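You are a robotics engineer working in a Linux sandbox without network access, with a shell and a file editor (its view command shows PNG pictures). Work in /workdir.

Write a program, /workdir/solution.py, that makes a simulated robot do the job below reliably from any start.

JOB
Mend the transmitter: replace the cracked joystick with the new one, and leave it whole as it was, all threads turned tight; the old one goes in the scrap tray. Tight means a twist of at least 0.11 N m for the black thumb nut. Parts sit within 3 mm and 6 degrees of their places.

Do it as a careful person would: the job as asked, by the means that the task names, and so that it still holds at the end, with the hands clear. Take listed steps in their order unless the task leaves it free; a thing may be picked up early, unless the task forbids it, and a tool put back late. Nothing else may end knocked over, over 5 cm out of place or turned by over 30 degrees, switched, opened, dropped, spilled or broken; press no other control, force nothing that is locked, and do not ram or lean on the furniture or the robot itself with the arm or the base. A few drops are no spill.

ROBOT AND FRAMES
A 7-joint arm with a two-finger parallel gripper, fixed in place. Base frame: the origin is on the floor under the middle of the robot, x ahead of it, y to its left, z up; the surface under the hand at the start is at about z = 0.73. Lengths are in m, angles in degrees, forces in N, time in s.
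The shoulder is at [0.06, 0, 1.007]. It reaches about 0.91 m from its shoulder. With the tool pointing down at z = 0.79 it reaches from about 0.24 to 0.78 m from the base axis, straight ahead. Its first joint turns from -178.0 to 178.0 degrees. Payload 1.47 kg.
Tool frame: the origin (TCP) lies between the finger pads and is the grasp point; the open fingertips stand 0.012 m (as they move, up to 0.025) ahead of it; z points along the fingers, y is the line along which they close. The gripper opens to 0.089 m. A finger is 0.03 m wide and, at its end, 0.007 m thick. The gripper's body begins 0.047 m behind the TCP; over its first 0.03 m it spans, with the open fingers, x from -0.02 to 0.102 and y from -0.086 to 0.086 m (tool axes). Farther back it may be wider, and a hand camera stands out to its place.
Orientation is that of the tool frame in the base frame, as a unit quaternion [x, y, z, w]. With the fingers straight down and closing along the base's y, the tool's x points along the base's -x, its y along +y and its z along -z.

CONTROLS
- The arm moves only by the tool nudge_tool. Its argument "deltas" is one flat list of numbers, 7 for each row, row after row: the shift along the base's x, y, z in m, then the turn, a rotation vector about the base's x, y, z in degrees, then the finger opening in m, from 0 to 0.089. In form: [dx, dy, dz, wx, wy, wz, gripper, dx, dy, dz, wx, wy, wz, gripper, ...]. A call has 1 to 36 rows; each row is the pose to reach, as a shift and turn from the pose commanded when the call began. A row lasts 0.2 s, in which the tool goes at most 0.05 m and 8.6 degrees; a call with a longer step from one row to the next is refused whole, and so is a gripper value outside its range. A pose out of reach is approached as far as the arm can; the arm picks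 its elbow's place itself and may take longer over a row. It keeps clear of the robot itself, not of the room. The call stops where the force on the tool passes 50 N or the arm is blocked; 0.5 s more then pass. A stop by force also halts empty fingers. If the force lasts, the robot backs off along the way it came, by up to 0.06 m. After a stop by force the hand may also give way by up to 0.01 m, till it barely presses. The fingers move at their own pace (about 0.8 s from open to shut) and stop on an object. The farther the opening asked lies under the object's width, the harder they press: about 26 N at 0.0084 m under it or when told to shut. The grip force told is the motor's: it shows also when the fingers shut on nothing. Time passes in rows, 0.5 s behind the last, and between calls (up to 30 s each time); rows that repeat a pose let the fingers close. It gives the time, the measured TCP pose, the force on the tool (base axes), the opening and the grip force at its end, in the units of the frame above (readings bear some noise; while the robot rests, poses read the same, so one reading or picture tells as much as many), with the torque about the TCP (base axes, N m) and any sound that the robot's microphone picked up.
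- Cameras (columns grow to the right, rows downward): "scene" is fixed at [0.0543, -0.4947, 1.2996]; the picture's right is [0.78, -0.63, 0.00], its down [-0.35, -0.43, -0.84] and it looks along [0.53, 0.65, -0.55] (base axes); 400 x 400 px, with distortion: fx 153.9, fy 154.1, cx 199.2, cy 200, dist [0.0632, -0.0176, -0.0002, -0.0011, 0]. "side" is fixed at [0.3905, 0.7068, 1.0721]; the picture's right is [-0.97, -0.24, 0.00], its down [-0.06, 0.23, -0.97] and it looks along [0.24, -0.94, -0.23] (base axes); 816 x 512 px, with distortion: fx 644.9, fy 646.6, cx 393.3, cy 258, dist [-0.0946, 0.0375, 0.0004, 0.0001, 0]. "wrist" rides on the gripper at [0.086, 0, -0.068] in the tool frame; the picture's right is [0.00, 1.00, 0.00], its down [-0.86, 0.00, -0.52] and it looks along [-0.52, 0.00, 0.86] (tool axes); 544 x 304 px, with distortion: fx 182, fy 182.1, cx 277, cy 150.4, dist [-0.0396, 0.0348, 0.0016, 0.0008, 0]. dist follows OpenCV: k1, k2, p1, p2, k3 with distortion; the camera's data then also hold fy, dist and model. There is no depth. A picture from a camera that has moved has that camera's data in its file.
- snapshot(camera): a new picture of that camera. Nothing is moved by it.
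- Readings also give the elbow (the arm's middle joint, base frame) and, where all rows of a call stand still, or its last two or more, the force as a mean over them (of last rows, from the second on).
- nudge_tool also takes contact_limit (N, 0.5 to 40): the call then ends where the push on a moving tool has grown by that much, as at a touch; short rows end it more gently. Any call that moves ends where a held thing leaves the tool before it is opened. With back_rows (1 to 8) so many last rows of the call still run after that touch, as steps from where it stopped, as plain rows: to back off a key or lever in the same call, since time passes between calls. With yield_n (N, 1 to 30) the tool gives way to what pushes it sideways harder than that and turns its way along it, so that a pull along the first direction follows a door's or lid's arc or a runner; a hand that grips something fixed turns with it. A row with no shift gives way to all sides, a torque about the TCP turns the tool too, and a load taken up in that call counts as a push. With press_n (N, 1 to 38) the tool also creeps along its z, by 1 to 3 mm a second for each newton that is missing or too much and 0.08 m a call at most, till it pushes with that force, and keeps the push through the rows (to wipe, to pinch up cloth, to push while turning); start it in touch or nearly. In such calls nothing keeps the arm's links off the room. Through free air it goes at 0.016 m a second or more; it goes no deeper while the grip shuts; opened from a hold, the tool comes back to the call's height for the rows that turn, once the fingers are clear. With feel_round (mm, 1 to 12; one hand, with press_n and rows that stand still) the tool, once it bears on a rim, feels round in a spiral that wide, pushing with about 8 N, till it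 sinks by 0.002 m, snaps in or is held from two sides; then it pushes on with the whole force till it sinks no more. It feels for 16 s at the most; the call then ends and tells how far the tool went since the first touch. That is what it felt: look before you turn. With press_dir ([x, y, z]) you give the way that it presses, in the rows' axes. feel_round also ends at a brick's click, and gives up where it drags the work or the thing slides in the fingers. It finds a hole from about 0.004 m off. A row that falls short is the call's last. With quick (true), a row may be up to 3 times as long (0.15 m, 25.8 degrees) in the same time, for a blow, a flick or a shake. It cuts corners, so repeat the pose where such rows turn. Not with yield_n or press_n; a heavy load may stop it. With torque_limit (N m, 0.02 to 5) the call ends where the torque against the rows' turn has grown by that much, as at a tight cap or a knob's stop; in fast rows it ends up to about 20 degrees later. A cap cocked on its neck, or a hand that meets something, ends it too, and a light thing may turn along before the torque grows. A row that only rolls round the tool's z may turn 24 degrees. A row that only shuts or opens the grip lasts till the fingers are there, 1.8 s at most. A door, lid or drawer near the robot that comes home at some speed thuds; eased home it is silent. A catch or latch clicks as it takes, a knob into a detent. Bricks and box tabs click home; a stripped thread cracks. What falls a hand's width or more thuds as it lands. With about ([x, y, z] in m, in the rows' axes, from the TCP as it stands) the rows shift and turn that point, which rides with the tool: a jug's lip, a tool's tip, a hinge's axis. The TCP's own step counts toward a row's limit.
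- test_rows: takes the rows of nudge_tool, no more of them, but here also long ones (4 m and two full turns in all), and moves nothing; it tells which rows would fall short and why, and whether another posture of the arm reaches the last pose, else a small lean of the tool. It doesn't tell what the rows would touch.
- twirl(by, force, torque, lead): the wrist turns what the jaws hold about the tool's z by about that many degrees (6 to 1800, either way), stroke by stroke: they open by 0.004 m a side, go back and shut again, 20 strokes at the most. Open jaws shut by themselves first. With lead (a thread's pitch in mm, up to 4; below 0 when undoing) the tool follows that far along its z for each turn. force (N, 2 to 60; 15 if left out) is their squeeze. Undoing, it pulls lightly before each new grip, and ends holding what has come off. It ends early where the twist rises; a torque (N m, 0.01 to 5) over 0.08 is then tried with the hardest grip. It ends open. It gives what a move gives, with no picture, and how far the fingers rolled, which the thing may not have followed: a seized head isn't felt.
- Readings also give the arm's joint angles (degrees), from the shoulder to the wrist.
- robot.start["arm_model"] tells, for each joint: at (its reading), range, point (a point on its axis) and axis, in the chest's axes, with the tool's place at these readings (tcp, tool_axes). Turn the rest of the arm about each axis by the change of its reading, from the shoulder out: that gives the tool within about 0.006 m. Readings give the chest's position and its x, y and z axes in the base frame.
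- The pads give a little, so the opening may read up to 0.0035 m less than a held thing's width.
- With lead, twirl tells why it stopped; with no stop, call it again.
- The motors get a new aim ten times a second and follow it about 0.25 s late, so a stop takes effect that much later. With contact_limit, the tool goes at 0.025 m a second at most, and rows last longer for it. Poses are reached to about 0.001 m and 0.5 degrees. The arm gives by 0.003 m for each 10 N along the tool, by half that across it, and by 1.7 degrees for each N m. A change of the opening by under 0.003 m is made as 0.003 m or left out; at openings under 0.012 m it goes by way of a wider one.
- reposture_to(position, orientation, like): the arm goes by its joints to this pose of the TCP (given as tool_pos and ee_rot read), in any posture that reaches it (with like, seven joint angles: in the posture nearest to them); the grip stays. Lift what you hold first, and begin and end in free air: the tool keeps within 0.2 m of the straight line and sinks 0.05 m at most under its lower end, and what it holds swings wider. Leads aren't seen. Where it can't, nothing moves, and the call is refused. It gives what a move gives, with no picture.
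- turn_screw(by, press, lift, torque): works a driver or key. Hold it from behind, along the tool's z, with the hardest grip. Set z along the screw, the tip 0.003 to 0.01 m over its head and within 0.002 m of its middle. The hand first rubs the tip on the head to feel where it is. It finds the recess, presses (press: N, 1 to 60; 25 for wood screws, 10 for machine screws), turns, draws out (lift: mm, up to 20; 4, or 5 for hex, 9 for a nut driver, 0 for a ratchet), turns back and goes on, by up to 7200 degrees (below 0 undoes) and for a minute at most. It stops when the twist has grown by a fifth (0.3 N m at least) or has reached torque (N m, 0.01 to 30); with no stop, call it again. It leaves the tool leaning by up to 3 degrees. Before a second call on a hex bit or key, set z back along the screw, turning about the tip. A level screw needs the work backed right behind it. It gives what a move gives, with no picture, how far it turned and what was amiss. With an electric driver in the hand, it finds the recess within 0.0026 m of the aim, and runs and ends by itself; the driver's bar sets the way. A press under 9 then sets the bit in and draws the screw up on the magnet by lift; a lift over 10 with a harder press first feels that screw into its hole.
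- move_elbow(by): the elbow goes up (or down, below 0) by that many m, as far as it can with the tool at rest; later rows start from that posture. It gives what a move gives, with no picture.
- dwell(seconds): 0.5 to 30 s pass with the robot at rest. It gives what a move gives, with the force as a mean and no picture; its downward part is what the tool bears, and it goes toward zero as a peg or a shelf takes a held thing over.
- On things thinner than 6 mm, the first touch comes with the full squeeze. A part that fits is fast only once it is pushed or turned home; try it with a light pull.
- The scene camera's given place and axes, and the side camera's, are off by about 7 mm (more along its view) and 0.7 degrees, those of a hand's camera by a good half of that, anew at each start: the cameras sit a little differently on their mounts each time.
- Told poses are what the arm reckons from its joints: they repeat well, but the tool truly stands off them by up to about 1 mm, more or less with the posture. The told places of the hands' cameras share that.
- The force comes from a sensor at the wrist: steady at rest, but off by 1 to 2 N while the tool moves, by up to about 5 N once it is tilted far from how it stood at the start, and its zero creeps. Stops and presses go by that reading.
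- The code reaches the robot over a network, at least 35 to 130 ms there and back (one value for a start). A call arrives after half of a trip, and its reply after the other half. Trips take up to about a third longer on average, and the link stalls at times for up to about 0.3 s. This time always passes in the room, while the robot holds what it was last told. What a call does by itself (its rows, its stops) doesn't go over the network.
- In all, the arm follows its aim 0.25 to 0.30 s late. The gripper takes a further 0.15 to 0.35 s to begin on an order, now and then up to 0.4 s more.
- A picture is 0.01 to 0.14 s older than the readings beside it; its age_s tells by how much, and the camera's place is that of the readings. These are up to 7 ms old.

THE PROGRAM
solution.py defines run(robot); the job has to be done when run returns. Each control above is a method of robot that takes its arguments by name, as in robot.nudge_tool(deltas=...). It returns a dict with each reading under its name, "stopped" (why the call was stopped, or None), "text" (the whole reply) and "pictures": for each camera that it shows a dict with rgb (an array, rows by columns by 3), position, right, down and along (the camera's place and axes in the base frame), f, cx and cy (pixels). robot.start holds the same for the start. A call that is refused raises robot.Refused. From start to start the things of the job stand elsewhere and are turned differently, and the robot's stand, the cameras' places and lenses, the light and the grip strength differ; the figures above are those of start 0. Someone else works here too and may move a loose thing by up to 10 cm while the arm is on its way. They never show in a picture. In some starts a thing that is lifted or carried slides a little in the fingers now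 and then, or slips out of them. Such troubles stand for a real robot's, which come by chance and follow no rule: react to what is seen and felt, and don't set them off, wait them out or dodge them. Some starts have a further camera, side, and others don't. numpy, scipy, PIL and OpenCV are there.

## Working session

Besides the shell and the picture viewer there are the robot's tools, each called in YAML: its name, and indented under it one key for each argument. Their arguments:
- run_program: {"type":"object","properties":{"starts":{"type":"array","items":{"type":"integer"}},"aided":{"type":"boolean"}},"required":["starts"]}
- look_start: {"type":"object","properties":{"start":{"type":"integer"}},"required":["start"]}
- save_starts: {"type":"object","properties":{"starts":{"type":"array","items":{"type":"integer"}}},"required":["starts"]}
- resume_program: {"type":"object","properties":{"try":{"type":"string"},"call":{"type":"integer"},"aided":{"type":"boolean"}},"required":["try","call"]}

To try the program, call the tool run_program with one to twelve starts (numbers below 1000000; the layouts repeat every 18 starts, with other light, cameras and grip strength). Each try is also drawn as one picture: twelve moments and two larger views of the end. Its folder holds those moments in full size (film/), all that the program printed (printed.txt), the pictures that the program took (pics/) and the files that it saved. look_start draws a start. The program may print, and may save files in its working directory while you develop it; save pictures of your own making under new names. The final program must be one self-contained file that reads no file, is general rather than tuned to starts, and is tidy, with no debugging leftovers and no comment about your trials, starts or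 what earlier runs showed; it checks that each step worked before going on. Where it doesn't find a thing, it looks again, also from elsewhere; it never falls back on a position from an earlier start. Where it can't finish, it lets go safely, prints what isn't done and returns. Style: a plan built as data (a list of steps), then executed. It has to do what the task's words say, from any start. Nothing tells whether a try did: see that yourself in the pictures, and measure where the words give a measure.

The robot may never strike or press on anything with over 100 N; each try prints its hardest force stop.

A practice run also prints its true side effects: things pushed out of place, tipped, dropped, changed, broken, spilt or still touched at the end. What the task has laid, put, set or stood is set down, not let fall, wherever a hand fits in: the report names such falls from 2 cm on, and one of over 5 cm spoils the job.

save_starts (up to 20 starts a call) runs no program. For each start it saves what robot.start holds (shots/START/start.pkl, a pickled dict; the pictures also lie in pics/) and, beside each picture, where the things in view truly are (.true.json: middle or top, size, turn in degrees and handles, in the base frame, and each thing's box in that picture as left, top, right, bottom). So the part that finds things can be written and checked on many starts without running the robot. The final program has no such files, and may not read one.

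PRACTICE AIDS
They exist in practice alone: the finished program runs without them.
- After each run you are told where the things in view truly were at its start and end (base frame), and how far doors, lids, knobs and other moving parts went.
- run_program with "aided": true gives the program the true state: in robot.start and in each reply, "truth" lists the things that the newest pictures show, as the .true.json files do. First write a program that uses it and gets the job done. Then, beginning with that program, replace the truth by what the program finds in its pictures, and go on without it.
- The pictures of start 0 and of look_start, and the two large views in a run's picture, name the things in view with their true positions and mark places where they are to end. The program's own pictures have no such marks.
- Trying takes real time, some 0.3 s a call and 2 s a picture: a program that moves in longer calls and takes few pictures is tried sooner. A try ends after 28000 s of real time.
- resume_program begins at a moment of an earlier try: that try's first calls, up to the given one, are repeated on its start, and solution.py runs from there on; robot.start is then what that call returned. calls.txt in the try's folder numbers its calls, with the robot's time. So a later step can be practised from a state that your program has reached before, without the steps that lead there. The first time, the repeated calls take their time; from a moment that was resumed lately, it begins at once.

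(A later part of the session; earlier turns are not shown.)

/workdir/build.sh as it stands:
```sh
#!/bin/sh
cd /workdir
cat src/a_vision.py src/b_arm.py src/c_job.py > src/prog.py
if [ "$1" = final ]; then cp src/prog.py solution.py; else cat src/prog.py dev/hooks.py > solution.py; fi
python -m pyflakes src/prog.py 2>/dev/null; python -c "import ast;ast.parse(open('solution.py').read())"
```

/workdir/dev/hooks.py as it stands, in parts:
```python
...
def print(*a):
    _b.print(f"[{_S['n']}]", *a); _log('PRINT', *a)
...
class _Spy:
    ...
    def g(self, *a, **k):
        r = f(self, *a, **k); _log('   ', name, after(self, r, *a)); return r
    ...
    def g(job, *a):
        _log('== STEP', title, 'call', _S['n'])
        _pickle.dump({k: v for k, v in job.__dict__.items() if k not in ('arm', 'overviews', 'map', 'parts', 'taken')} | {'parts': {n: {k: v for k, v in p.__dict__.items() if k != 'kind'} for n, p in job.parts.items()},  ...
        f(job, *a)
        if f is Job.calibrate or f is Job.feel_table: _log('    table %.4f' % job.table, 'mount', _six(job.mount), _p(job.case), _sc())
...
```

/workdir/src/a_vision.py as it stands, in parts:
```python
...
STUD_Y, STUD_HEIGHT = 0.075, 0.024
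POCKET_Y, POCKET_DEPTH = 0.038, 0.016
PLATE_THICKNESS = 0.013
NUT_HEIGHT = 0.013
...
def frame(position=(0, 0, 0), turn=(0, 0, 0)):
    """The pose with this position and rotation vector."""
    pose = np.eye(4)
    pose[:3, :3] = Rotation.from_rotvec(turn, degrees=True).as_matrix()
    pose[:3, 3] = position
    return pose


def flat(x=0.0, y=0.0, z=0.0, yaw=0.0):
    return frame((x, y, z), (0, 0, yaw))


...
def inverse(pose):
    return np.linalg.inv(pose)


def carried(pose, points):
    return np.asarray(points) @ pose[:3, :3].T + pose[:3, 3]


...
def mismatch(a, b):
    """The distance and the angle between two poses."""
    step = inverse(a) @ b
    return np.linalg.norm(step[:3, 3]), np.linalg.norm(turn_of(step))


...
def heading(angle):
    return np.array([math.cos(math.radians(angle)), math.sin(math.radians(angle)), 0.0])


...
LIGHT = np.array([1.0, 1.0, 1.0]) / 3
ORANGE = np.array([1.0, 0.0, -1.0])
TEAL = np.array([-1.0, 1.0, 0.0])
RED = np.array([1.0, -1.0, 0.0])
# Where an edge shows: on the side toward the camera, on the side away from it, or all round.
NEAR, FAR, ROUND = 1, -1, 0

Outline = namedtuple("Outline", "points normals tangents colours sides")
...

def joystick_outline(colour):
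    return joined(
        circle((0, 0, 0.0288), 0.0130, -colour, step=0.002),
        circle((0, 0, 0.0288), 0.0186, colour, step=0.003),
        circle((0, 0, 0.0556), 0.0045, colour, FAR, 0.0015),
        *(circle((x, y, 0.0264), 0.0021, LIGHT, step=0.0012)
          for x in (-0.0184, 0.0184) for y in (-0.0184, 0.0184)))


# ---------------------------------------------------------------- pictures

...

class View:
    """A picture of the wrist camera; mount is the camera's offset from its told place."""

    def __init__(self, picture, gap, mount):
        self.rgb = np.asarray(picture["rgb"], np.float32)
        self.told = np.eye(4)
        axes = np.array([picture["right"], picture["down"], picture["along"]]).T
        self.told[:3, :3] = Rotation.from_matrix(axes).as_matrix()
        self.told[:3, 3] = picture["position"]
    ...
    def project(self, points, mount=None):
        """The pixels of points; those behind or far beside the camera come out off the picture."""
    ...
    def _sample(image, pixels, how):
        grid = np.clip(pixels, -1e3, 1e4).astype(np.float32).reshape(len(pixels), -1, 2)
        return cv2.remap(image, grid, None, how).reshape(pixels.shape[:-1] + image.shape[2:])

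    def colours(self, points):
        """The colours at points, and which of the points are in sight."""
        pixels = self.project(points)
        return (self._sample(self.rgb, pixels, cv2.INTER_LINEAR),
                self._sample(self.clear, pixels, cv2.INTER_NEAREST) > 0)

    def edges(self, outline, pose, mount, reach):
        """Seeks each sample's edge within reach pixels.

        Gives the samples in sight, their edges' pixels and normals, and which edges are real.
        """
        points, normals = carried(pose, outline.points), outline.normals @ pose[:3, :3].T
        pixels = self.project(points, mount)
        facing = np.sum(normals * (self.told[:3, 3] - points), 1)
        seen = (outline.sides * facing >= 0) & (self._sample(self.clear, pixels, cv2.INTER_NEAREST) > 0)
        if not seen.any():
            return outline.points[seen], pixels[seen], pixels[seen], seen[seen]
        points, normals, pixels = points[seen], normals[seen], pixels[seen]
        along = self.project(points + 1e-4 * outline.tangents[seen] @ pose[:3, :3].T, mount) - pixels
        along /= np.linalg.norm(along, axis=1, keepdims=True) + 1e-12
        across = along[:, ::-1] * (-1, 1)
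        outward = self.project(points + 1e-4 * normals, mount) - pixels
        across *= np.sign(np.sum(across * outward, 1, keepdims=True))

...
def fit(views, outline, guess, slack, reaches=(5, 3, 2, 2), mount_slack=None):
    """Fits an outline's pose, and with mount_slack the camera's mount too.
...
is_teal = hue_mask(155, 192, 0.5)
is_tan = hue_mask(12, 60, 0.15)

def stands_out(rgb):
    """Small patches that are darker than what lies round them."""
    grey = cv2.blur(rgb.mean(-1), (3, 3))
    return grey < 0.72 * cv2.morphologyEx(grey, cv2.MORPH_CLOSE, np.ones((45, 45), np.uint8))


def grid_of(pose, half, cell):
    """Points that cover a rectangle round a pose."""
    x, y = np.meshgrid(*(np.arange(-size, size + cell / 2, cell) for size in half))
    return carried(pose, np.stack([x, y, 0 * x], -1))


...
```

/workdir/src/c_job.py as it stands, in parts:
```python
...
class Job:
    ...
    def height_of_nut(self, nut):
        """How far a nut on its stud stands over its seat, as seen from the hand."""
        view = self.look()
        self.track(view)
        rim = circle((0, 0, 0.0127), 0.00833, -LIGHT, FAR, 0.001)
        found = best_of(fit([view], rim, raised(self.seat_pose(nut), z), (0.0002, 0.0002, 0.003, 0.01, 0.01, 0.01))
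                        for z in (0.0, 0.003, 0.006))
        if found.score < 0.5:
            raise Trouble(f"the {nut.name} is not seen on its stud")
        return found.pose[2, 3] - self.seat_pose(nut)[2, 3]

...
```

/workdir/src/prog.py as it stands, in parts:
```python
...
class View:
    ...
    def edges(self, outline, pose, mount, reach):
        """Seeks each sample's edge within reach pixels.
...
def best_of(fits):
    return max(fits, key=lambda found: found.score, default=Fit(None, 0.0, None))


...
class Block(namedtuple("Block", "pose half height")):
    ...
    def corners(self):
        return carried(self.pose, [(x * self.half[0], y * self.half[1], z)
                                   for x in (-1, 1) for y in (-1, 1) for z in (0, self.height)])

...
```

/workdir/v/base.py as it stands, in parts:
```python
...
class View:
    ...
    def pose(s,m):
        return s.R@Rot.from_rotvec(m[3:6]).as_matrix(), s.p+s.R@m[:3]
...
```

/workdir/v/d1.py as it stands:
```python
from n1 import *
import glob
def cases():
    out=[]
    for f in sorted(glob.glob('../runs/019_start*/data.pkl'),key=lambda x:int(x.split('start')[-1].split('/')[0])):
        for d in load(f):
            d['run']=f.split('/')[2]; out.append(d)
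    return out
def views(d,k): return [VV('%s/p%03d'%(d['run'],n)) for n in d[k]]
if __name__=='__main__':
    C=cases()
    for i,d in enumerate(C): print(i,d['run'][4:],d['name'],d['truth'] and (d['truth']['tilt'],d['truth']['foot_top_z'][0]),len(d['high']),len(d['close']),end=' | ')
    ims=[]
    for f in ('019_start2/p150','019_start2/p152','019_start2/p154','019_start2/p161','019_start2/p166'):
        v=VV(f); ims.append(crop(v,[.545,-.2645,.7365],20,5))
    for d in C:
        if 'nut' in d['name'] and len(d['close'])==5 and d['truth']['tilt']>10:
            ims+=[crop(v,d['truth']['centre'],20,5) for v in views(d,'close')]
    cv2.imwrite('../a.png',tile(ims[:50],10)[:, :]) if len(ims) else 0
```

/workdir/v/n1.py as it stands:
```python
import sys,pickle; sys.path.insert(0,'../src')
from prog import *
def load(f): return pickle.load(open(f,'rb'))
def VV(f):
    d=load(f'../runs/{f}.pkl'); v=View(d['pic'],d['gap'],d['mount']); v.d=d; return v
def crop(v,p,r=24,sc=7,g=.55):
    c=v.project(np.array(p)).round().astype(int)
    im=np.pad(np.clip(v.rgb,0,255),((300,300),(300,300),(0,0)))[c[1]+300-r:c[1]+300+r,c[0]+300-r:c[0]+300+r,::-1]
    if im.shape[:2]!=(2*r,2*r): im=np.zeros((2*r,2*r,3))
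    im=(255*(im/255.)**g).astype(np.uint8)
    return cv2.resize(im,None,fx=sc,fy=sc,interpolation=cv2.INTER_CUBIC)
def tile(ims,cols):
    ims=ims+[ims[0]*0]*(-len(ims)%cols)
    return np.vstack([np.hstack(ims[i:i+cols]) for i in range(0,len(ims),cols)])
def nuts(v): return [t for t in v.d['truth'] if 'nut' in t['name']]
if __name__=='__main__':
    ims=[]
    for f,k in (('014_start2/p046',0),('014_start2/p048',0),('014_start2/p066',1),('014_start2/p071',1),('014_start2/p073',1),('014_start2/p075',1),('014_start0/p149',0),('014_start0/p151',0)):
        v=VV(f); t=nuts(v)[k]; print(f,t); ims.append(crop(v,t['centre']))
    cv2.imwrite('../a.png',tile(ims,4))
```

View /workdir/a.png

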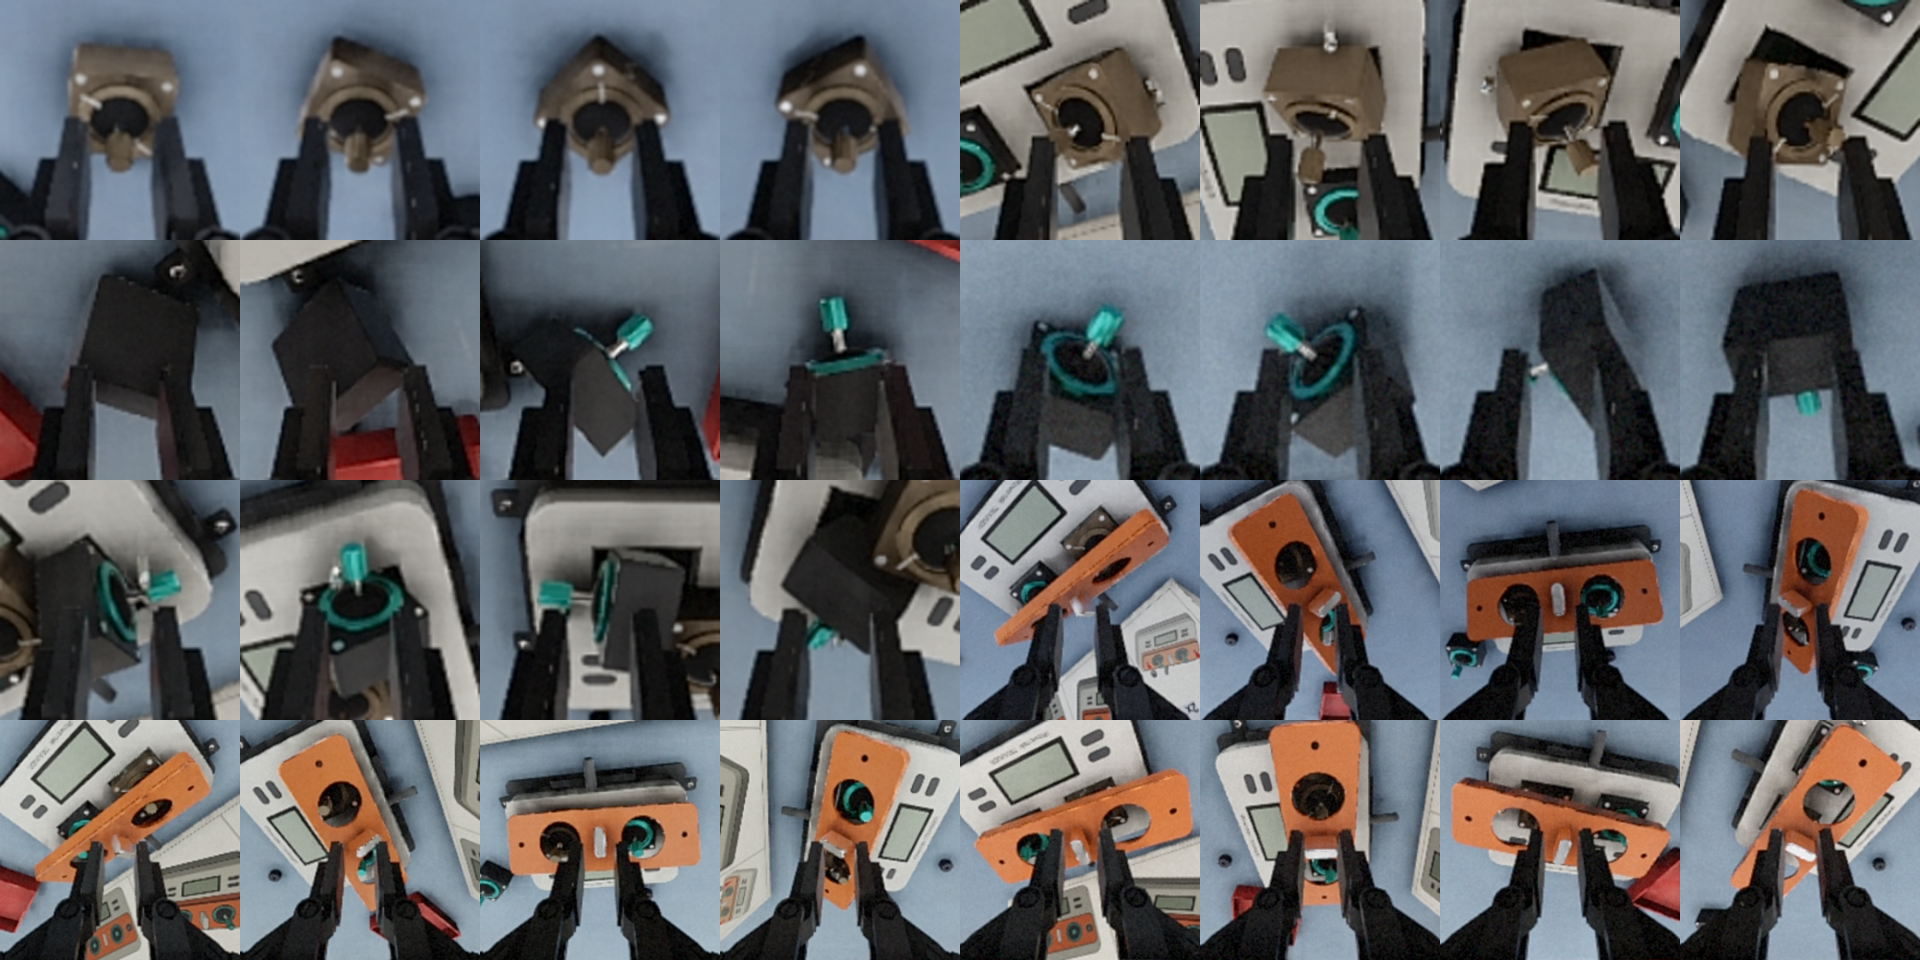

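```bash
cd /workdir && cp -r src src_v1 && python - <<'EOF'
s=open('src/a_vision.py').read()
a=s.index('# Where an edge shows'); b=s.index('# ---------------------------------------------------------------- pictures')
new='''# The two faces that meet at a level edge, each by the outward and upward parts of its normal.
# An edge shows where just one of them is turned to the camera.
MARK = ((0, 1), (0, 0))
RIM = ((0, 1), (1, 0))
FOOT = ((0, -1), (1, 0))
UP = np.array([0.0, 0.0, 1.0])

Outline = namedtuple("Outline", "points normals tangents colours faces")


def loop(centre, half, radius, colour, faces=MARK, step=0.003):
    """Samples along a level rectangle with rounded corners."""
    core, rows = np.array(half) - radius, []
    for quarter in range(4):
        normal, along = heading(90 * quarter)[:2], heading(90 * quarter + 90)[:2]
        count = int(2 * core[1 - quarter % 2] / step)
        for i in range(count):
            rows.append([*(normal + along * (2 * i + 1 - count) / count) * core, *normal])
        count = math.ceil(radius * math.pi / 2 / step)
        for i in range(count):
            rows.append([*(normal + along) * core, *heading(90 * (quarter + (i + 0.5) / count))[:2]])
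    rows, level = np.array(rows), np.zeros(len(rows))
    outward = np.c_[rows[:, 2:], level]
    points = np.c_[rows[:, :2], level] + radius * outward + centre
    normals = np.stack([out * outward + up * UP for out, up in faces], 1)
    return Outline(points, outward if faces is MARK else normals.sum(1) / math.sqrt(2), np.cross(UP, outward),
                   np.tile(colour, (len(rows), 1)), normals)


def circle(centre, radius, colour, faces=MARK, step=0.003):
    return loop(centre, (radius, radius), radius, colour, faces, step)


def uprights(half, radius, low, high, colour, step):
    """Samples along the upright edges of a box; a rounded corner counts as four of them."""
    spread = 22.5 if radius else 90
    samples = [(np.sign(heading(angle)) * (half[0] - radius, half[1] - radius, 0) + radius * heading(angle) + z * UP,
                heading(angle), UP, colour, (heading(angle - spread / 2), heading(angle + spread / 2)))
               for angle in np.arange(spread / 2, 360, spread) for z in np.arange(low + step / 2, high, step)]
    return Outline(*(np.array(column) for column in zip(*samples)))


def joined(*outlines):
    return Outline(*(np.concatenate(column) for column in zip(*outlines)))


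def solid(half, radius, low, high, colour, step):
    """The edges of a box that can show against what lies behind it."""
    return joined(loop((0, 0, low), half, radius, colour, FOOT, step), uprights(half, radius, low, high, colour, step),
                  loop((0, 0, high), half, radius, colour, RIM, step))


CASE = joined(
    loop((-0.0568, 0, 0), (0.0187, 0.0376), 0, -LIGHT),
    loop((-0.0568, 0, 0.0006), (0.0147, 0.0332), 0, LIGHT),
    *(loop((x, y, 0), (0.00435, 0.0098), 0.00435, -LIGHT)
      for x in (-0.0478, -0.0628) for y in (-0.05985, 0.05985)),
    loop((-0.0219, 0, -0.00115), (0.0677, 0.09265), 0.0167, LIGHT, RIM, 0.005))
TRAY = joined(
    loop((0, 0, 0.024), (0.055, 0.065), 0, RED, RIM, 0.005),
    loop((0, 0, 0), (0.055, 0.065), 0, RED, FOOT, 0.005))

PLATE_FACE = joined(
    loop((0, 0, 0.0121), (0.0284, 0.0879), 0.0088, ORANGE, RIM),
    *(circle((0, y, 0.0129), 0.0192, -ORANGE) for y in (-POCKET_Y, POCKET_Y)))
CASE_AND_PLATE = joined(CASE, PLATE_FACE)
PLATE = joined(
    PLATE_FACE, *(circle((0, y, 0.0129), 0.0023, -ORANGE, step=0.0012) for y in (-STUD_Y, STUD_Y)))
PLATE_BODY = solid((0.0284, 0.0879), 0.0088, 0.0005, 0.0121, ORANGE, 0.009)

NUT = joined(
    circle((0, 0, 0.0127), 0.00833, -LIGHT, RIM, 0.0015),
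    circle((0, 0, NUT_HEIGHT), 0.00238, -3 * LIGHT, step=0.001))
NUT_BODY = joined(
    circle((0, 0, 0), 0.0060, -LIGHT, ((0, -1), (0.8, -0.6)), 0.002),
    circle((0, 0, 0.0035), 0.0085, -LIGHT, ((0.8, -0.6), (1, 0)), 0.002),
    uprights((0.0086, 0.0086), 0.0086, 0.0035, 0.0127, -LIGHT, 0.002),
    circle((0, 0, 0.0127), 0.00833, -LIGHT, RIM, 0.002))


def joystick_face(colour):
    return joined(
        circle((0, 0, 0.0288), 0.0130, -colour, step=0.002),
        circle((0, 0, 0.0288), 0.0186, colour, step=0.003),
        circle((0, 0, 0.0556), 0.0045, colour, RIM, 0.0015),
        *(circle((x, y, 0.0264), 0.0021, LIGHT, step=0.0012)
          for x in (-0.0184, 0.0184) for y in (-0.0184, 0.0184)))


def joystick_body(colour, stick_colour):
    return joined(solid((0.023, 0.023), 0, 0, 0.026, colour, 0.005),
                  solid((0.0045, 0.0045), 0.0045, 0.043, 0.0556, stick_colour, 0.004))


'''
s=s[:a]+new+s[b:]
s=s.replace('''        facing = np.sum(normals * (self.told[:3, 3] - points), 1)
        seen = (outline.sides * facing >= 0) & (self._sample(self.clear, pixels, cv2.INTER_NEAREST) > 0)
''','''        seen = shown(outline, carried(inverse(pose), self.told[:3, 3])) & self.in_sight(pixels)
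''')
s=s.replace('''    def colours(self, points):
        """The colours at points, and which of the points are in sight."""
        pixels = self.project(points)
        return (self._sample(self.rgb, pixels, cv2.INTER_LINEAR),
                self._sample(self.clear, pixels, cv2.INTER_NEAREST) > 0)
''','''    def in_sight(self, pixels):
        return self._sample(self.clear, pixels, cv2.INTER_NEAREST) > 0

    def colours(self, points, image=None):
        """The colours at points, or an image's values there, and which of the points are in sight."""
        pixels = self.project(points)
        return self._sample(self.rgb if image is None else image, pixels, cv2.INTER_LINEAR), self.in_sight(pixels)
''')
s=s.replace('''class View:''','''def shown(outline, eye):
    """Which samples show from a place, or from each of several, given in the outline's frame."""
    first, second = (eye @ face.T > np.sum(face * outline.points, 1) for face in outline.faces.transpose(1, 0, 2))
    return first != second


class View:''')
open('src/a_vision.py','w').write(s)
s=open('src/c_job.py').read()
s=s.replace('joystick_outline','joystick_face').replace('-LIGHT, FAR, 0.001)','-LIGHT, RIM, 0.001)')
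open('src/c_job.py','w').write(s)
EOF
./build.sh; cat > v/d2.py <<'EOF'
from d1 import *
import time
def is_dark(rgb):
    value = rgb.max(-1)
    return np.clip((0.8 - value / np.median(value)) / 0.3, 0, 1)
def is_dark_or_teal(rgb): return np.maximum(is_dark(rgb), is_teal(rgb))
is_tan2=lambda rgb: is_tan(rgb)
TAN=np.array([.7,0,-1.])
K={'nut':(NUT_BODY,NUT_BODY,stands_out,is_dark,0.0075,0.0015,0.004),
   'plate':(PLATE_BODY,joined(PLATE_BODY,PLATE),is_orange,is_orange,0.006,0.003,0.025),
   'new joystick':(joystick_body(-LIGHT,TEAL),joined(joystick_body(-LIGHT,TEAL),joystick_face(TEAL)),is_teal,is_dark_or_teal,0.03,0.002,0.012),
   'old joystick':(joystick_body(TAN,TAN),joined(joystick_body(TAN,TAN),joystick_face(2*LIGHT)),is_tan,is_tan,0.018,0.002,0.012)}
def kind_of(d): return K['nut' if 'nut' in d['name'] else d['name']]
def masks(views,f): return [cv2.GaussianBlur(f(v.rgb).astype(np.float32),(0,0),1.0) for v in views]
def search(views,k,points,N=4000):
    body,full,colour,bodymask,cz,rim,spread=k
    votes,seen=np.array([v.colours(points,m) for v,m in zip(views,masks(views,colour))]).transpose(1,0,2,3)
    share=(votes*seen).sum(0)/np.maximum(seen.sum(0),2)
    seeds=points[share>0.7]
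    if not len(seeds): return [],0
    M=masks(views,bodymask); rng=np.random.default_rng(0)
    local=body.points-cz*UP
    def likeness(R,t):
        Rm=R.as_matrix(); total=count=0
        for v,m in zip(views,M):
            eye=np.einsum('pji,pj->pi',Rm,v.told[:3,3]-t)+cz*UP
            sh=shown(body,eye)
            (i,s),(o,_)=(v.colours((local+sg*rim*body.normals)@Rm.transpose(0,2,1)+t[:,None],m) for sg in (-1,1))
            w=sh&s; total=total+((i-0.6*o)*w).sum(1); count=count+(0.75*w+0.25*sh).sum(1)
        return total/count
    R=Rotation.random(N,rng); t=seeds[rng.integers(len(seeds),size=N)]; sc=likeness(R,t)
    for size in 0.72**np.arange(9):
        keep=np.argsort(-sc)[:max(len(sc)*6//10 if len(sc)<N else N//8,30)]; R,t,sc=R[keep],t[keep],sc[keep]
        for _ in range(5):
            R2=Rotation.from_rotvec(rng.normal(0,.35*size,t.shape))*R; t2=t+rng.normal(0,spread*size*.5,t.shape)
            s2=likeness(R2,t2); b=s2>sc
            R=Rotation.from_quat(np.where(b[:,None],R2.as_quat(),R.as_quat())); t=np.where(b[:,None],t2,t); sc=np.maximum(sc,s2)
    o=np.argsort(-sc)
    return [(frame(t[i],R[i].as_rotvec(degrees=True))@flat(z=-cz),sc[i]) for i in o],len(seeds)
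def region(c,r,cell,table):
    return np.concatenate([grid_of(flat(*c[:2],table+z),(r,r),cell) for z in np.arange(.006,.1,cell)])
def tiltf(p): return math.degrees(math.acos(np.clip(p[2,2],-1,1)))
H={'left nut':.013,'right nut':.013,'plate':.031}
if __name__=='__main__':
    C=cases(); which=sys.argv[1]; sel=sys.argv[2]; ims=[]
    for i,d in enumerate(C):
        if sel not in d['name']: continue
        k=kind_of(d); V=views(d,which); tr=d['truth']; c=np.array(tr['centre']); h=H.get(d['name'],.056); t0=time.time()
        pts=region(c,.03 if h<.02 else .05,.003,V[0].d['table']) if which=='close' else region(d['hand'][:3,3],.22,.004,V[0].d['table'])
        cand,ns=search(V,k,pts); t1=time.time()
        G=[p for p,_ in cand[:12]]
        if h<.05: G+=[p@frame((0,0,.014 if h<.02 else .0126),(180,0,0)) for p in G[:6]]
        F=sorted((fit(V,k[1],p,(.003,)*3+(12,)*3,(6,4,3,2,2)) for p in G),key=lambda f:-f.score)
        if not F: print(i,'none'); continue
        f=F[0]; e=(carried(f.pose,(0,0,h/2))-c)*1e3
        alt=[g.score for g in F if g.pose[:3,2]@f.pose[:3,2]<.9 or mismatch(g.pose,f.pose)[0]>.01]
        print(i,d['name'][:9],'seeds',ns,'like %.2f'%cand[0][1],'fit %.2f alt %.2f'%(f.score,max(alt,default=0)),'err',np.round(e,1),'tilt %.0f/%d'%(tiltf(f.pose),tr['tilt']),'%.1fs %.1fs'%(t1-t0,time.time()-t1))
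EOF
cd v; for k in nut joy plate; do python d2.py close $k > /tmp/$k.txt 2>&1 & done; wait; cat /tmp/nut.txt /tmp/joy.txt /tmp/plate.txt; nproc
```

```text
2 left nut seeds 782 like 0.54 fit 0.85 alt 0.82 err [-0.1  0.2 -2.2] tilt 8/180 1.3s 0.5s
3 right nut seeds 395 like 0.58 fit 0.90 alt 0.79 err [-0.6  0.2  0.4] tilt 95/90 1.3s 1.1s
8 left nut seeds 267 like 0.56 fit 0.90 alt 0.75 err [0.9 0.1 0.5] tilt 91/90 1.7s 0.8s
9 right nut seeds 759 like 0.52 fit 0.84 alt 0.80 err [-0.5 -0.3  2.9] tilt 166/0 1.9s 1.3s
12 left nut seeds 1928 like 0.75 fit 0.96 alt 0.93 err [0.5 0.4 0.5] tilt 3/0 2.0s 1.3s
13 right nut seeds 405 like 0.58 fit 0.85 alt 0.65 err [0.4 0.2 0.9] tilt 88/90 1.8s 0.6s
15 left nut seeds 4117 like 0.66 fit 0.73 alt 0.60 err [-0.6 -0.2  0.4] tilt 89/90 1.3s 0.7s
17 left nut seeds 2914 like 0.62 fit 0.83 alt 0.81 err [0.3 0.3 1.2] tilt 12/0 1.1s 0.6s
18 right nut seeds 3079 like 0.62 fit 0.87 alt 0.86 err [ 0.5 -0.1  1.3] tilt 6/0 1.1s 0.5s
22 left nut seeds 698 like 0.55 fit 0.96 alt 0.95 err [-0.4 -0.5  2.9] tilt 172/0 1.1s 0.5s
24 left nut seeds 487 like 0.56 fit 0.84 alt 0.84 err [-0.   0.1  3. ] tilt 175/0 0.9s 0.5s
25 left nut seeds 2060 like 0.75 fit 0.94 alt 0.75 err [-0.4 -0.6  0.5] tilt 88/90 0.9s 0.5s
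26 right nut seeds 577 like 0.61 fit 0.74 alt 0.60 err [-0.3 -0.2  0.6] tilt 46/47 0.9s 0.6s
29 left nut seeds 2243 like 0.48 fit 0.29 alt 0.22 err [ 2.6 -2.9 -0.3] tilt 135/0 0.9s 0.5s
30 left nut seeds 3545 like 0.72 fit 0.91 alt 0.91 err [0.7 0.1 0.5] tilt 1/0 0.9s 0.5s
31 right nut seeds 4287 like 0.64 fit 0.76 alt 0.74 err [ 0.5  0.1 -1. ] tilt 175/179 0.9s 0.5s
0 old joyst seeds 916 like 0.33 fit 0.61 alt 0.37 err [-0.6 -0.6 -0.2] tilt 0/0 2.4s 0.4s
1 new joyst seeds 389 like 0.53 fit 0.70 alt 0.28 err [-0.3 -0.1 -0.3] tilt 0/0 1.5s 0.8s
4 old joyst seeds 2932 like 0.50 fit 0.28 alt 0.22 err [  0.9  -2.2 -32.4] tilt 168/0 1.7s 0.9s
5 old joyst seeds 3710 like 0.60 fit 0.67 alt 0.30 err [-0.3 -0.9  0.3] tilt 33/33 1.1s 0.4s
6 none
10 new joyst seeds 59 like 0.49 fit 0.66 alt 0.17 err [0.7 0.  0.2] tilt 90/90 1.8s 0.5s
14 new joyst seeds 326 like 0.47 fit 0.77 alt 0.24 err [0.4 0.5 0.2] tilt 0/0 1.2s 0.5s
19 new joyst seeds 43 like 0.43 fit 0.56 alt 0.14 err [ 0.5 -0.2  0.8] tilt 89/90 1.6s 0.5s
20 old joyst seeds 2319 like 0.45 fit 0.60 alt 0.24 err [-0.3 -0.3 -0.8] tilt 1/0 1.0s 0.4s
21 new joyst seeds 42 like 0.50 fit 0.49 alt 0.00 err [-0.7 -0.3 -0.3] tilt 89/90 0.9s 0.7s
27 new joyst seeds 280 like 0.48 fit 0.75 alt 0.19 err [-0.4 -0.4 -0.3] tilt 0/0 0.9s 0.5s
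32 new joyst seeds 364 like 0.52 fit 0.74 alt 0.27 err [ 0.8 -0.2 -0.3] tilt 1/1 1.2s 0.5s
7 plate seeds 6253 like 0.75 fit 0.89 alt 0.72 err [ 0.2 -0.4  0.6] tilt 0/0 1.9s 1.5s
11 plate seeds 4402 like 0.69 fit 0.95 alt 0.80 err [-12.   -0.  -14.2] tilt 140/42 1.5s 1.4s
16 plate seeds 4171 like 0.77 fit 0.92 alt 0.75 err [-12.7  -2.4 -12.2] tilt 134/48 1.4s 1.5s
23 plate seeds 7042 like 0.86 fit 0.91 alt 0.88 err [ -9.   -0.4 -16.2] tilt 150/31 1.0s 1.2s
28 plate seeds 5090 like 0.73 fit 0.94 alt 0.79 err [ 13.3  -0.5 -12.9] tilt 134/48 1.7s 1.6s
2
```

```bash
cd /workdir/v && python - <<'EOF'
from d1 import *
from d2 import *
C=cases(); ims=[]
for i in (0,4,5,20):
    d=C[i]; v=views(d,'high')[1]; c=np.array(d['truth']['centre'])
    hsv=cv2.cvtColor(v.rgb/255,cv2.COLOR_RGB2HSV); m=is_tan(v.rgb)
    p=v.project(c).round().astype(int); w=hsv[p[1]-14:p[1]+14,p[0]-14:p[0]+14].reshape(-1,3); w=w[m[p[1]-14:p[1]+14,p[0]-14:p[0]+14].ravel()]
    print(i,np.percentile(w,[5,50,95],axis=0).round(2).T.tolist())
    ims+=[v.rgb[...,::-1].astype(np.uint8),np.repeat((m*255).astype(np.uint8)[...,None],3,2),np.repeat((is_dark(v.rgb)*255).astype(np.uint8)[...,None],3,2)]
cv2.imwrite('../a.png',tile(ims,3))
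EOF
```

```text
0 [[25.71, 31.3, 34.29], [0.17, 0.32, 0.5], [0.13, 0.22, 0.36]]
4 [[28.7, 32.14, 36.0], [0.23, 0.44, 0.68], [0.13, 0.24, 0.44]]
5 [[28.57, 31.43, 35.29], [0.18, 0.39, 0.69], [0.13, 0.24, 0.4]]
20 [[30.0, 32.5, 36.0], [0.21, 0.41, 0.57], [0.14, 0.25, 0.39]]
```

View /workdir/a.png

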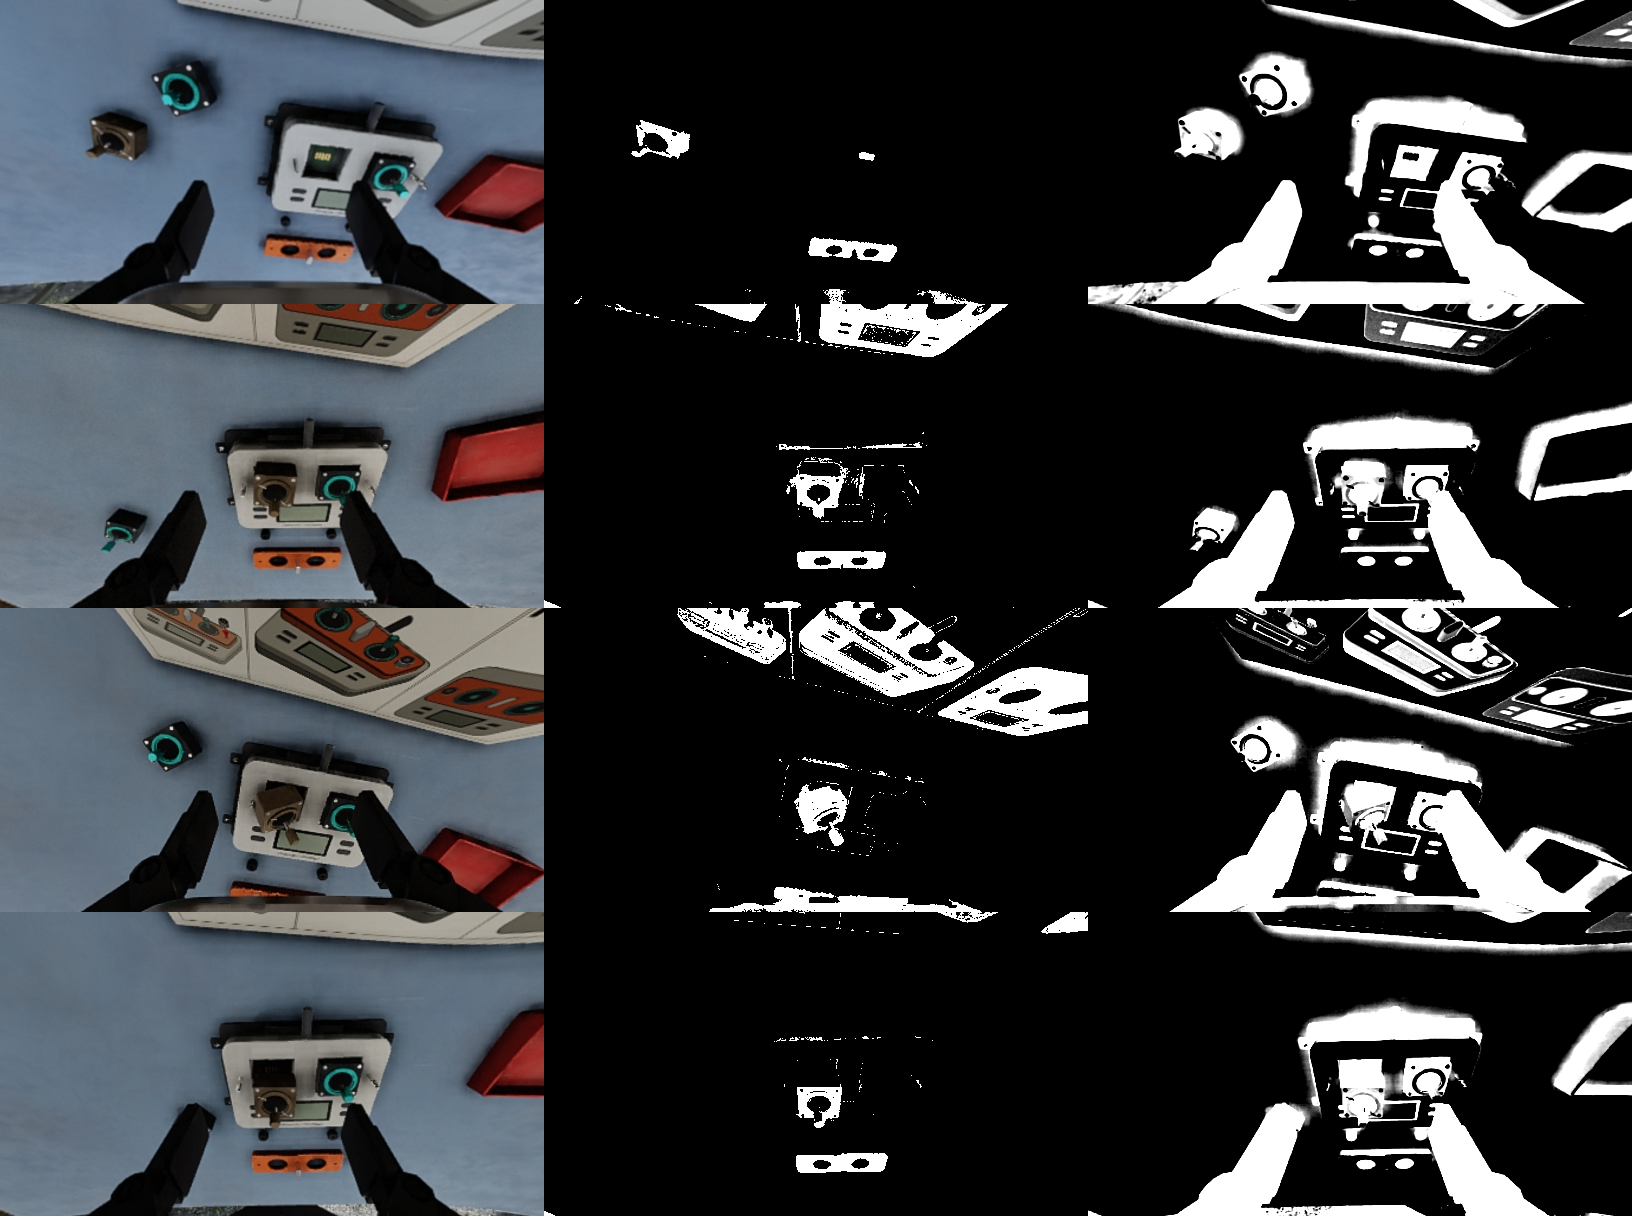

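```bash
cd /workdir && python - <<'EOF'
s=open('src/a_vision.py').read()
s=s.replace('''RED = np.array([1.0, -1.0, 0.0])
''','''RED = np.array([1.0, -1.0, 0.0])
TAN = np.array([0.0, -0.3, -0.8])
BLACK = np.array([-0.6, -0.3, -0.1])
''')
a=s.index('PLATE_BODY ='); b=s.index('# ---------------------------------------------------------------- pictures')
s=s[:a]+'''PLATE_BODY = solid((0.0284, 0.0879), 0.0088, 0.0005, 0.0121, ORANGE, 0.009)
PLATE_FIN = solid((0.013, 0.005), 0, PLATE_THICKNESS, 0.030, -ORANGE, 0.003)

NUT_HOLE = circle((0, 0, NUT_HEIGHT), 0.00238, -3 * LIGHT, step=0.001)
NUT = joined(NUT_HOLE, circle((0, 0, 0.0127), 0.00833, BLACK, RIM, 0.0015))
NUT_BODY = joined(
    circle((0, 0, 0), 0.0060, BLACK, ((0, -1), (0.8, -0.6)), 0.002),
    circle((0, 0, 0.0035), 0.0085, BLACK, ((0.8, -0.6), (1, 0)), 0.002),
    uprights((0.0086, 0.0086), 0.0086, 0.0035, 0.0127, BLACK, 0.002),
    circle((0, 0, 0.0127), 0.00833, BLACK, RIM, 0.002))
NUT_HOLES = joined(NUT_HOLE, circle((0, 0, 0), 0.00238, -3 * LIGHT, UNDERSIDE, 0.001))


def joystick_face(colour):
    return joined(
        circle((0, 0, 0.0288), 0.0130, -colour, step=0.002),
        circle((0, 0, 0.0288), 0.0186, colour, step=0.003),
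        circle((0, 0, 0.0556), 0.0045, colour, RIM, 0.0015),
        *(circle((x, y, 0.0264), 0.0021, LIGHT, step=0.0012)
          for x in (-0.0184, 0.0184) for y in (-0.0184, 0.0184)))


def joystick_body(colour, stick_colour):
    return joined(solid((0.023, 0.023), 0, 0, 0.026, colour, 0.004),
                  solid((0.0045, 0.0045), 0.0045, 0.043, 0.0556, stick_colour, 0.004))


'''+s[b:]
s=s.replace('''RIM = ((0, 1), (1, 0))''','''UNDERSIDE = ((0, -1), (0, 0))
RIM = ((0, 1), (1, 0))''')
s=s.replace("outward if faces is MARK else normals.sum(1) / math.sqrt(2)","normals.sum(1) / math.sqrt(2) if any(faces[1]) else outward")
s=s.replace('''def stands_out(rgb):''','''def is_dark(rgb):
    value = rgb.max(-1)
    return np.clip((0.8 - value / np.median(value)) / 0.3, 0, 1)


def either(*masks):
    return lambda rgb: np.max([mask(rgb) for mask in masks], 0)


def stands_out(rgb):''')
s+='''

# ---------------------------------------------------------------- parts that lie any way up

def soft_masks(views, mask_of):
    return [cv2.GaussianBlur(mask_of(view.rgb).astype(np.float32), (0, 0), 1.0) for view in views]


def coloured(views, mask_of, points):
    """Those of the points that have a colour in most of the views that show them."""
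    values, seen = np.array([view.colours(points[:, None], mask) for view, mask
                             in zip(views, soft_masks(views, mask_of))]).transpose(1, 0, 2, 3)[..., 0]
    return points[(values * seen).sum(0) > 0.62 * np.maximum(seen.sum(0), 2)]


def likely_poses(views, body, mask_of, seeds, anchor):
    """A random search for the poses in which a body just fills a mask in all views, best first.

    It starts with the body's anchor point on the seeds, turned every way.
    """
    masks, random = soft_masks(views, mask_of), np.random.default_rng(0)
    size = np.linalg.norm(body.points - anchor, axis=1).mean()
    inside, outside = (body.points - anchor + way * 0.002 * body.normals for way in (-1, 1))

    def likeness(turns, places):
        axes, total, count = turns.inv().as_matrix(), 0, 0
        for view, mask in zip(views, masks):
            showing = shown(body, turns.inv().apply(view.told[:3, 3] - places) + anchor)
            (within, seen), (beside, _) = (view.colours(side @ axes + places[:, None], mask) for side in (inside, outside))
            total += np.sum((within - 0.6 * beside) * (showing & seen), 1)
            count += np.sum(showing * (0.3 + 0.7 * seen), 1)
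        return total / count

    turns, places = Rotation.random(6000, random), random.choice(seeds, 6000)
    scores = likeness(turns, places)
    for count, reach in zip(np.geomspace(900, 40, 9).astype(int), np.geomspace(1, 0.07, 9)):
        best = np.argsort(-scores)[:count]
        turns, places, scores = turns[best], places[best], scores[best]
        for _ in range(6):
            new_turns = Rotation.from_rotvec(random.normal(0, 0.35 * reach, places.shape)) * turns
            new_places = places + random.normal(0, 0.22 * size * reach, places.shape)
            new_scores = likeness(new_turns, new_places)
            better = (new_scores > scores)[:, None]
            turns = Rotation.from_quat(np.where(better, new_turns.as_quat(), turns.as_quat()))
            places, scores = np.where(better, new_places, places), np.maximum(new_scores, scores)
    return [frame(places[i], turns[i].as_rotvec(degrees=True)) @ frame(-anchor) for i in np.argsort(-scores)]
'''
open('src/a_vision.py','w').write(s)
EOF
./build.sh; cat > v/d3.py <<'EOF'
from d1 import *
import time
K={'nut':(NUT_BODY,NUT_HOLES,stands_out,is_dark,0.008,.013),
   'plate':(PLATE_BODY,joined(PLATE,PLATE_FIN),is_orange,is_orange,0.006,.031),
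   'new joystick':(joystick_body(BLACK,TEAL),joystick_face(TEAL),is_teal,either(is_dark,is_teal),0.035,.056),
   'old joystick':(joystick_body(TAN,TAN),joystick_face(2*LIGHT),is_tan,either(is_dark,is_tan),0.02,.056)}
def kind_of(d): return K['nut' if 'nut' in d['name'] else d['name']]
def region(c,r,cell,table):
    return np.concatenate([grid_of(flat(*c[:2],table+z),(r,r),cell).reshape(-1,3) for z in np.arange(.006,.1,cell)])
def tiltf(p): return math.degrees(math.acos(np.clip(p[2,2],-1,1)))
def col(views, mask_of, points):
    return np.concatenate([coloured(views,mask_of,points[i:i+30000]) for i in range(0,len(points),30000)])
if __name__=='__main__':
    C=cases(); which=sys.argv[1]; sel=sys.argv[2]; ims=[]
    for i,d in enumerate(C):
        if not any(x in d['name'] for x in sel.split(',')): continue
        body,marks,colour,bm,cz,h=kind_of(d); V=views(d,which); tr=d['truth']; c=np.array(tr['centre']); t0=time.time()
        pts=region(c,.02 if h<.02 else .05,.003,V[0].d['table']) if which=='close' else region(d['hand'][:3,3],.22,.004,V[0].d['table'])
        nm=tr['name'].replace('new ','')
        for t in V[0].d['truth']+V[1].d['truth']:
            if t['name']==nm and np.linalg.norm(np.array(t['centre'])-c)>.012: pts=pts[np.linalg.norm(pts[:,:2]-t['centre'][:2],axis=1)>(.014 if h<.02 else .023)]
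        seeds=col(V,colour,pts)
        if not len(seeds): print(i,'none'); continue
        G=likely_poses(V,body,bm,seeds,cz*UP); t1=time.time()
        G=G[:16]
        if h<.05: G+=[p@frame((0,0,2*cz),(180,0,0)) for p in G[:8]]
        F=sorted((fit(V,joined(body,marks),p,(.003,)*3+(12,)*3,(6,4,3,2,2)) for p in G),key=lambda f:-f.score)
        f=F[0]; e=(carried(f.pose,(0,0,h/2))-c)*1e3
        alt=[g.score for g in F if g.pose[:3,2]@f.pose[:3,2]<.9 or np.linalg.norm(carried(g.pose,(0,0,h/2))-carried(f.pose,(0,0,h/2)))>.01]
        print(i,d['name'][:9],'seeds',len(seeds),'fit %.2f alt %.2f'%(f.score,max(alt,default=0)),'err',np.round(e,1),'tilt %.0f/%d'%(tiltf(f.pose),tr['tilt']),'%.0fs'%(time.time()-t0))
EOF
cd v; for w in close high; do OMP_NUM_THREADS=1 python d3.py $w nut,joy,plate > /tmp/$w.txt 2>&1 & done; wait; paste -d'|' /tmp/close.txt <(cut -d' ' -f4- /tmp/high.txt) | sed 's/ seeds//; s/  */ /g'
```

```text
0 old joyst 1432 fit 0.60 alt 0.36 err [-0.6 -0.6 -0.2] tilt 1/0 3s|seeds 4063 fit 0.66 alt 0.28 err [-0.5 -0.7 -0.3] tilt 0/0 2s
1 new joyst 525 fit 0.69 alt 0.27 err [-0.4 -0.1 -0.3] tilt 0/0 3s|seeds 334 fit 0.78 alt 0.32 err [-0.5 -0.2 -0.4] tilt 0/0 2s
2 left nut 670 fit 0.77 alt 0.63 err [-0.3 0.3 0.7] tilt 179/180 3s|seeds 33861 fit 0.83 alt 0.72 err [-0.4 0.1 0.5] tilt 176/180 2s
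3 right nut 450 fit 0.71 alt 0.61 err [-0.6 0.2 0.4] tilt 95/90 3s|seeds 26799 fit 0.66 alt 0.65 err [-0.9 1. 1.7] tilt 171/90 2s
4 old joyst 4389 fit 0.64 alt 0.34 err [ 0.8 0.5 -0.6] tilt 1/0 3s|seeds 15906 fit 0.67 alt 0.38 err [ 0.9 0.5 -0.7] tilt 1/0 2s
5 old joyst 5078 fit 0.66 alt 0.35 err [-0.3 -0.9 0.3] tilt 33/33 3s|seeds 17168 fit 0.36 alt 0.30 err [ 13.3 0.1 -30.8] tilt 149/33 2s
6 new joyst 6 fit 0.13 alt 0.11 err [ 3.4 0.3 -14.5] tilt 103/120 3s|seeds 9 fit 0.45 alt 0.16 err [-1.4 0.7 -2.5] tilt 119/120 2s
7 plate 8755 fit 0.51 alt 0.41 err [ 11.5 -2.1 -25.7] tilt 134/0 2s|12695 fit 0.83 alt 0.70 err [ 0.2 -0.3 0.5] tilt 0/0 2s
8 left nut 372 fit 0.79 alt 0.59 err [0.9 0. 0.6] tilt 90/90 3s|seeds 23031 fit 0.58 alt 0.57 err [ 300.7 -174.2 74.2] tilt 125/90 2s
9 right nut 612 fit 0.84 alt 0.66 err [-0.2 -0.3 0.6] tilt 2/0 3s|seeds 21705 fit 0.89 alt 0.80 err [-0.2 -0.4 0.7] tilt 10/0 2s
10 new joyst 77 fit 0.64 alt 0.00 err [0.7 0. 0.2] tilt 90/90 3s|seeds 40 fit 0.68 alt 0.00 err [0.8 0.1 0.2] tilt 89/90 2s
11 plate 6393 fit 0.71 alt 0.71 err [-12. -0. -14.1] tilt 140/42 3s|6091 fit 0.57 alt 0.55 err [-19.8 6.3 -17.1] tilt 123/42 2s
12 left nut 1527 fit 0.96 alt 0.73 err [0.5 0.5 0.5] tilt 3/0 3s|seeds 27008 fit 0.97 alt 0.81 err [0.5 0.5 0.2] tilt 2/0 2s
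13 right nut 386 fit 0.54 alt 0.52 err [ 0.4 -0.1 1.1] tilt 81/90 3s|seeds 25260 fit 0.74 alt 0.74 err [-0.4 -0.8 0.8] tilt 131/90 2s
14 new joyst 438 fit 0.75 alt 0.20 err [0.3 0.5 0.3] tilt 0/0 3s|seeds 211 fit 0.79 alt 0.41 err [0.2 0.7 0.4] tilt 0/0 2s
15 left nut 2819 fit 0.67 alt 0.57 err [-0.6 -0.1 0.5] tilt 90/90 3s|seeds 25530 fit 0.72 alt 0.62 err [-0.7 -0.2 0.6] tilt 91/90 2s
16 plate 5711 fit 0.66 alt 0.58 err [0.5 0.1 0.3] tilt 46/48 3s|5446 fit 0.59 alt 0.55 err [-17.6 -6.1 -15.1] tilt 122/48 2s
17 left nut 2100 fit 0.83 alt 0.65 err [0.4 0. 1.2] tilt 1/0 3s|seeds 23497 fit 0.88 alt 0.72 err [0.6 0. 0.9] tilt 3/0 2s
18 right nut 2268 fit 0.90 alt 0.68 err [ 0.6 -0.2 1.2] tilt 0/0 3s|seeds 22318 fit 0.53 alt 0.46 err [-0.2 0.2 2.3] tilt 88/0 2s
19 new joyst 55 fit 0.55 alt 0.14 err [ 0.5 -0.2 0.8] tilt 89/90 3s|seeds 23 fit 0.58 alt 0.00 err [ 0.5 -0.2 -0. ] tilt 89/90 2s
20 old joyst 3320 fit 0.61 alt 0.34 err [-0.3 -0.3 -0.8] tilt 1/0 3s|seeds 8499 fit 0.61 alt 0.39 err [-0.1 -0.3 -0.3] tilt 0/0 2s
21 new joyst 58 fit 0.47 alt 0.00 err [-0.7 -0.3 -0.3] tilt 89/90 3s|seeds 11 fit 0.47 alt 0.00 err [-1. 0.4 -0.4] tilt 88/90 2s
22 left nut 615 fit 0.95 alt 0.77 err [-0.4 -0.4 0.4] tilt 1/0 3s|seeds 28878 fit 0.91 alt 0.82 err [-0.1 0.2 0.3] tilt 3/0 2s
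23 plate 9606 fit 0.78 alt 0.68 err [ 0.3 -0.4 0. ] tilt 31/31 2s|11490 fit 0.74 alt 0.74 err [ 0.4 -0.1 -0. ] tilt 30/31 2s
24 left nut 440 fit 0.88 alt 0.67 err [-0.1 0. 0.4] tilt 0/0 3s|seeds 25783 fit 0.48 alt 0.45 err [280.7 89.2 37.1] tilt 146/0 2s
25 left nut 1290 fit 0.81 alt 0.56 err [-0.4 -0.6 0.6] tilt 89/90 3s|seeds 29434 fit 0.85 alt 0.67 err [-0.1 -0.5 0.6] tilt 91/90 2s
26 right nut 625 fit 0.67 alt 0.45 err [-0.3 -0.3 0.6] tilt 46/47 3s|seeds 31668 fit 0.86 alt 0.68 err [-0.7 -0.3 0. ] tilt 51/47 2s
27 new joyst 379 fit 0.73 alt 0.17 err [-0.4 -0.3 -0.3] tilt 0/0 3s|seeds 200 fit 0.87 alt 0.37 err [-0.5 -0.5 -0.6] tilt 0/0 2s
28 plate 7389 fit 0.71 alt 0.70 err [-0.1 -0.9 -0.2] tilt 47/48 3s|8212 fit 0.73 alt 0.71 err [-0.5 -0.8 -0.1] tilt 48/48 2s
29 left nut 1444 fit 0.55 alt 0.45 err [ 0. -0.2 0.7] tilt 1/0 3s|seeds 27755 fit 0.51 alt 0.51 err [105.6 164.6 47.1] tilt 59/0 2s
30 left nut 2232 fit 0.82 alt 0.77 err [0.7 0.1 0.6] tilt 2/0 3s|seeds 25227 fit 0.90 alt 0.67 err [0.9 0.7 0.9] tilt 1/0 2s
31 right nut 2653 fit 0.76 alt 0.56 err [ 0.4 0.1 -0.7] tilt 178/179 3s|seeds 28149 fit 0.68 alt 0.60 err [ 0.6 -0.1 -0.9] tilt 178/179 2s
32 new joyst 496 fit 0.73 alt 0.18 err [ 0.8 -0.2 -0.3] tilt 1/1 3s|seeds 236 fit 0.78 alt 0.22 err [ 0.8 -0.3 -0.3] tilt 2/1 2s
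```

```bash
cd /workdir/v && cat > d4.py <<'EOF'
from d3 import *
def draw(v,o,pose,c,r,sc):
    im=crop(v,c,r,sc,.7); p0=v.project(np.array(c)).round()-r
    P,px,n,real=v.edges(o,pose,v.mount,2); q=v.project(carried(pose,P)); e=np.sum((q-px)*n,1)
    for a,e,k in zip(q,e,real): cv2.circle(im,tuple(np.round((a-p0+.5)*sc-.5).astype(int)),1,(0,255,0) if abs(e)<.8 and k else (0,0,255),-1)
    return im
if __name__=='__main__':
    C=cases(); ims=[]
    for i in (23,28):
        d=C[i]; body,marks,colour,bm,cz,h=kind_of(d); V=views(d,'close'); c=np.array(d['truth']['centre'])
        G=likely_poses(V,body,bm,col(V,colour,region(c,.05,.004,.73)),cz*UP)[:10]
        G+=[p@frame((0,0,2*cz),(180,0,0)) for p in G]
        f=best_of(fit(V,joined(body,marks),p,(.003,)*3+(12,)*3,(6,4,3,2,2)) for p in G if p[2,2]>0)
        ims+=[draw(v,joined(body,marks),f.pose,c,38,5) for v in V]
    cv2.imwrite('../a.png',tile(ims,5))
EOF
python d4.py
```

```text
(no output)
```

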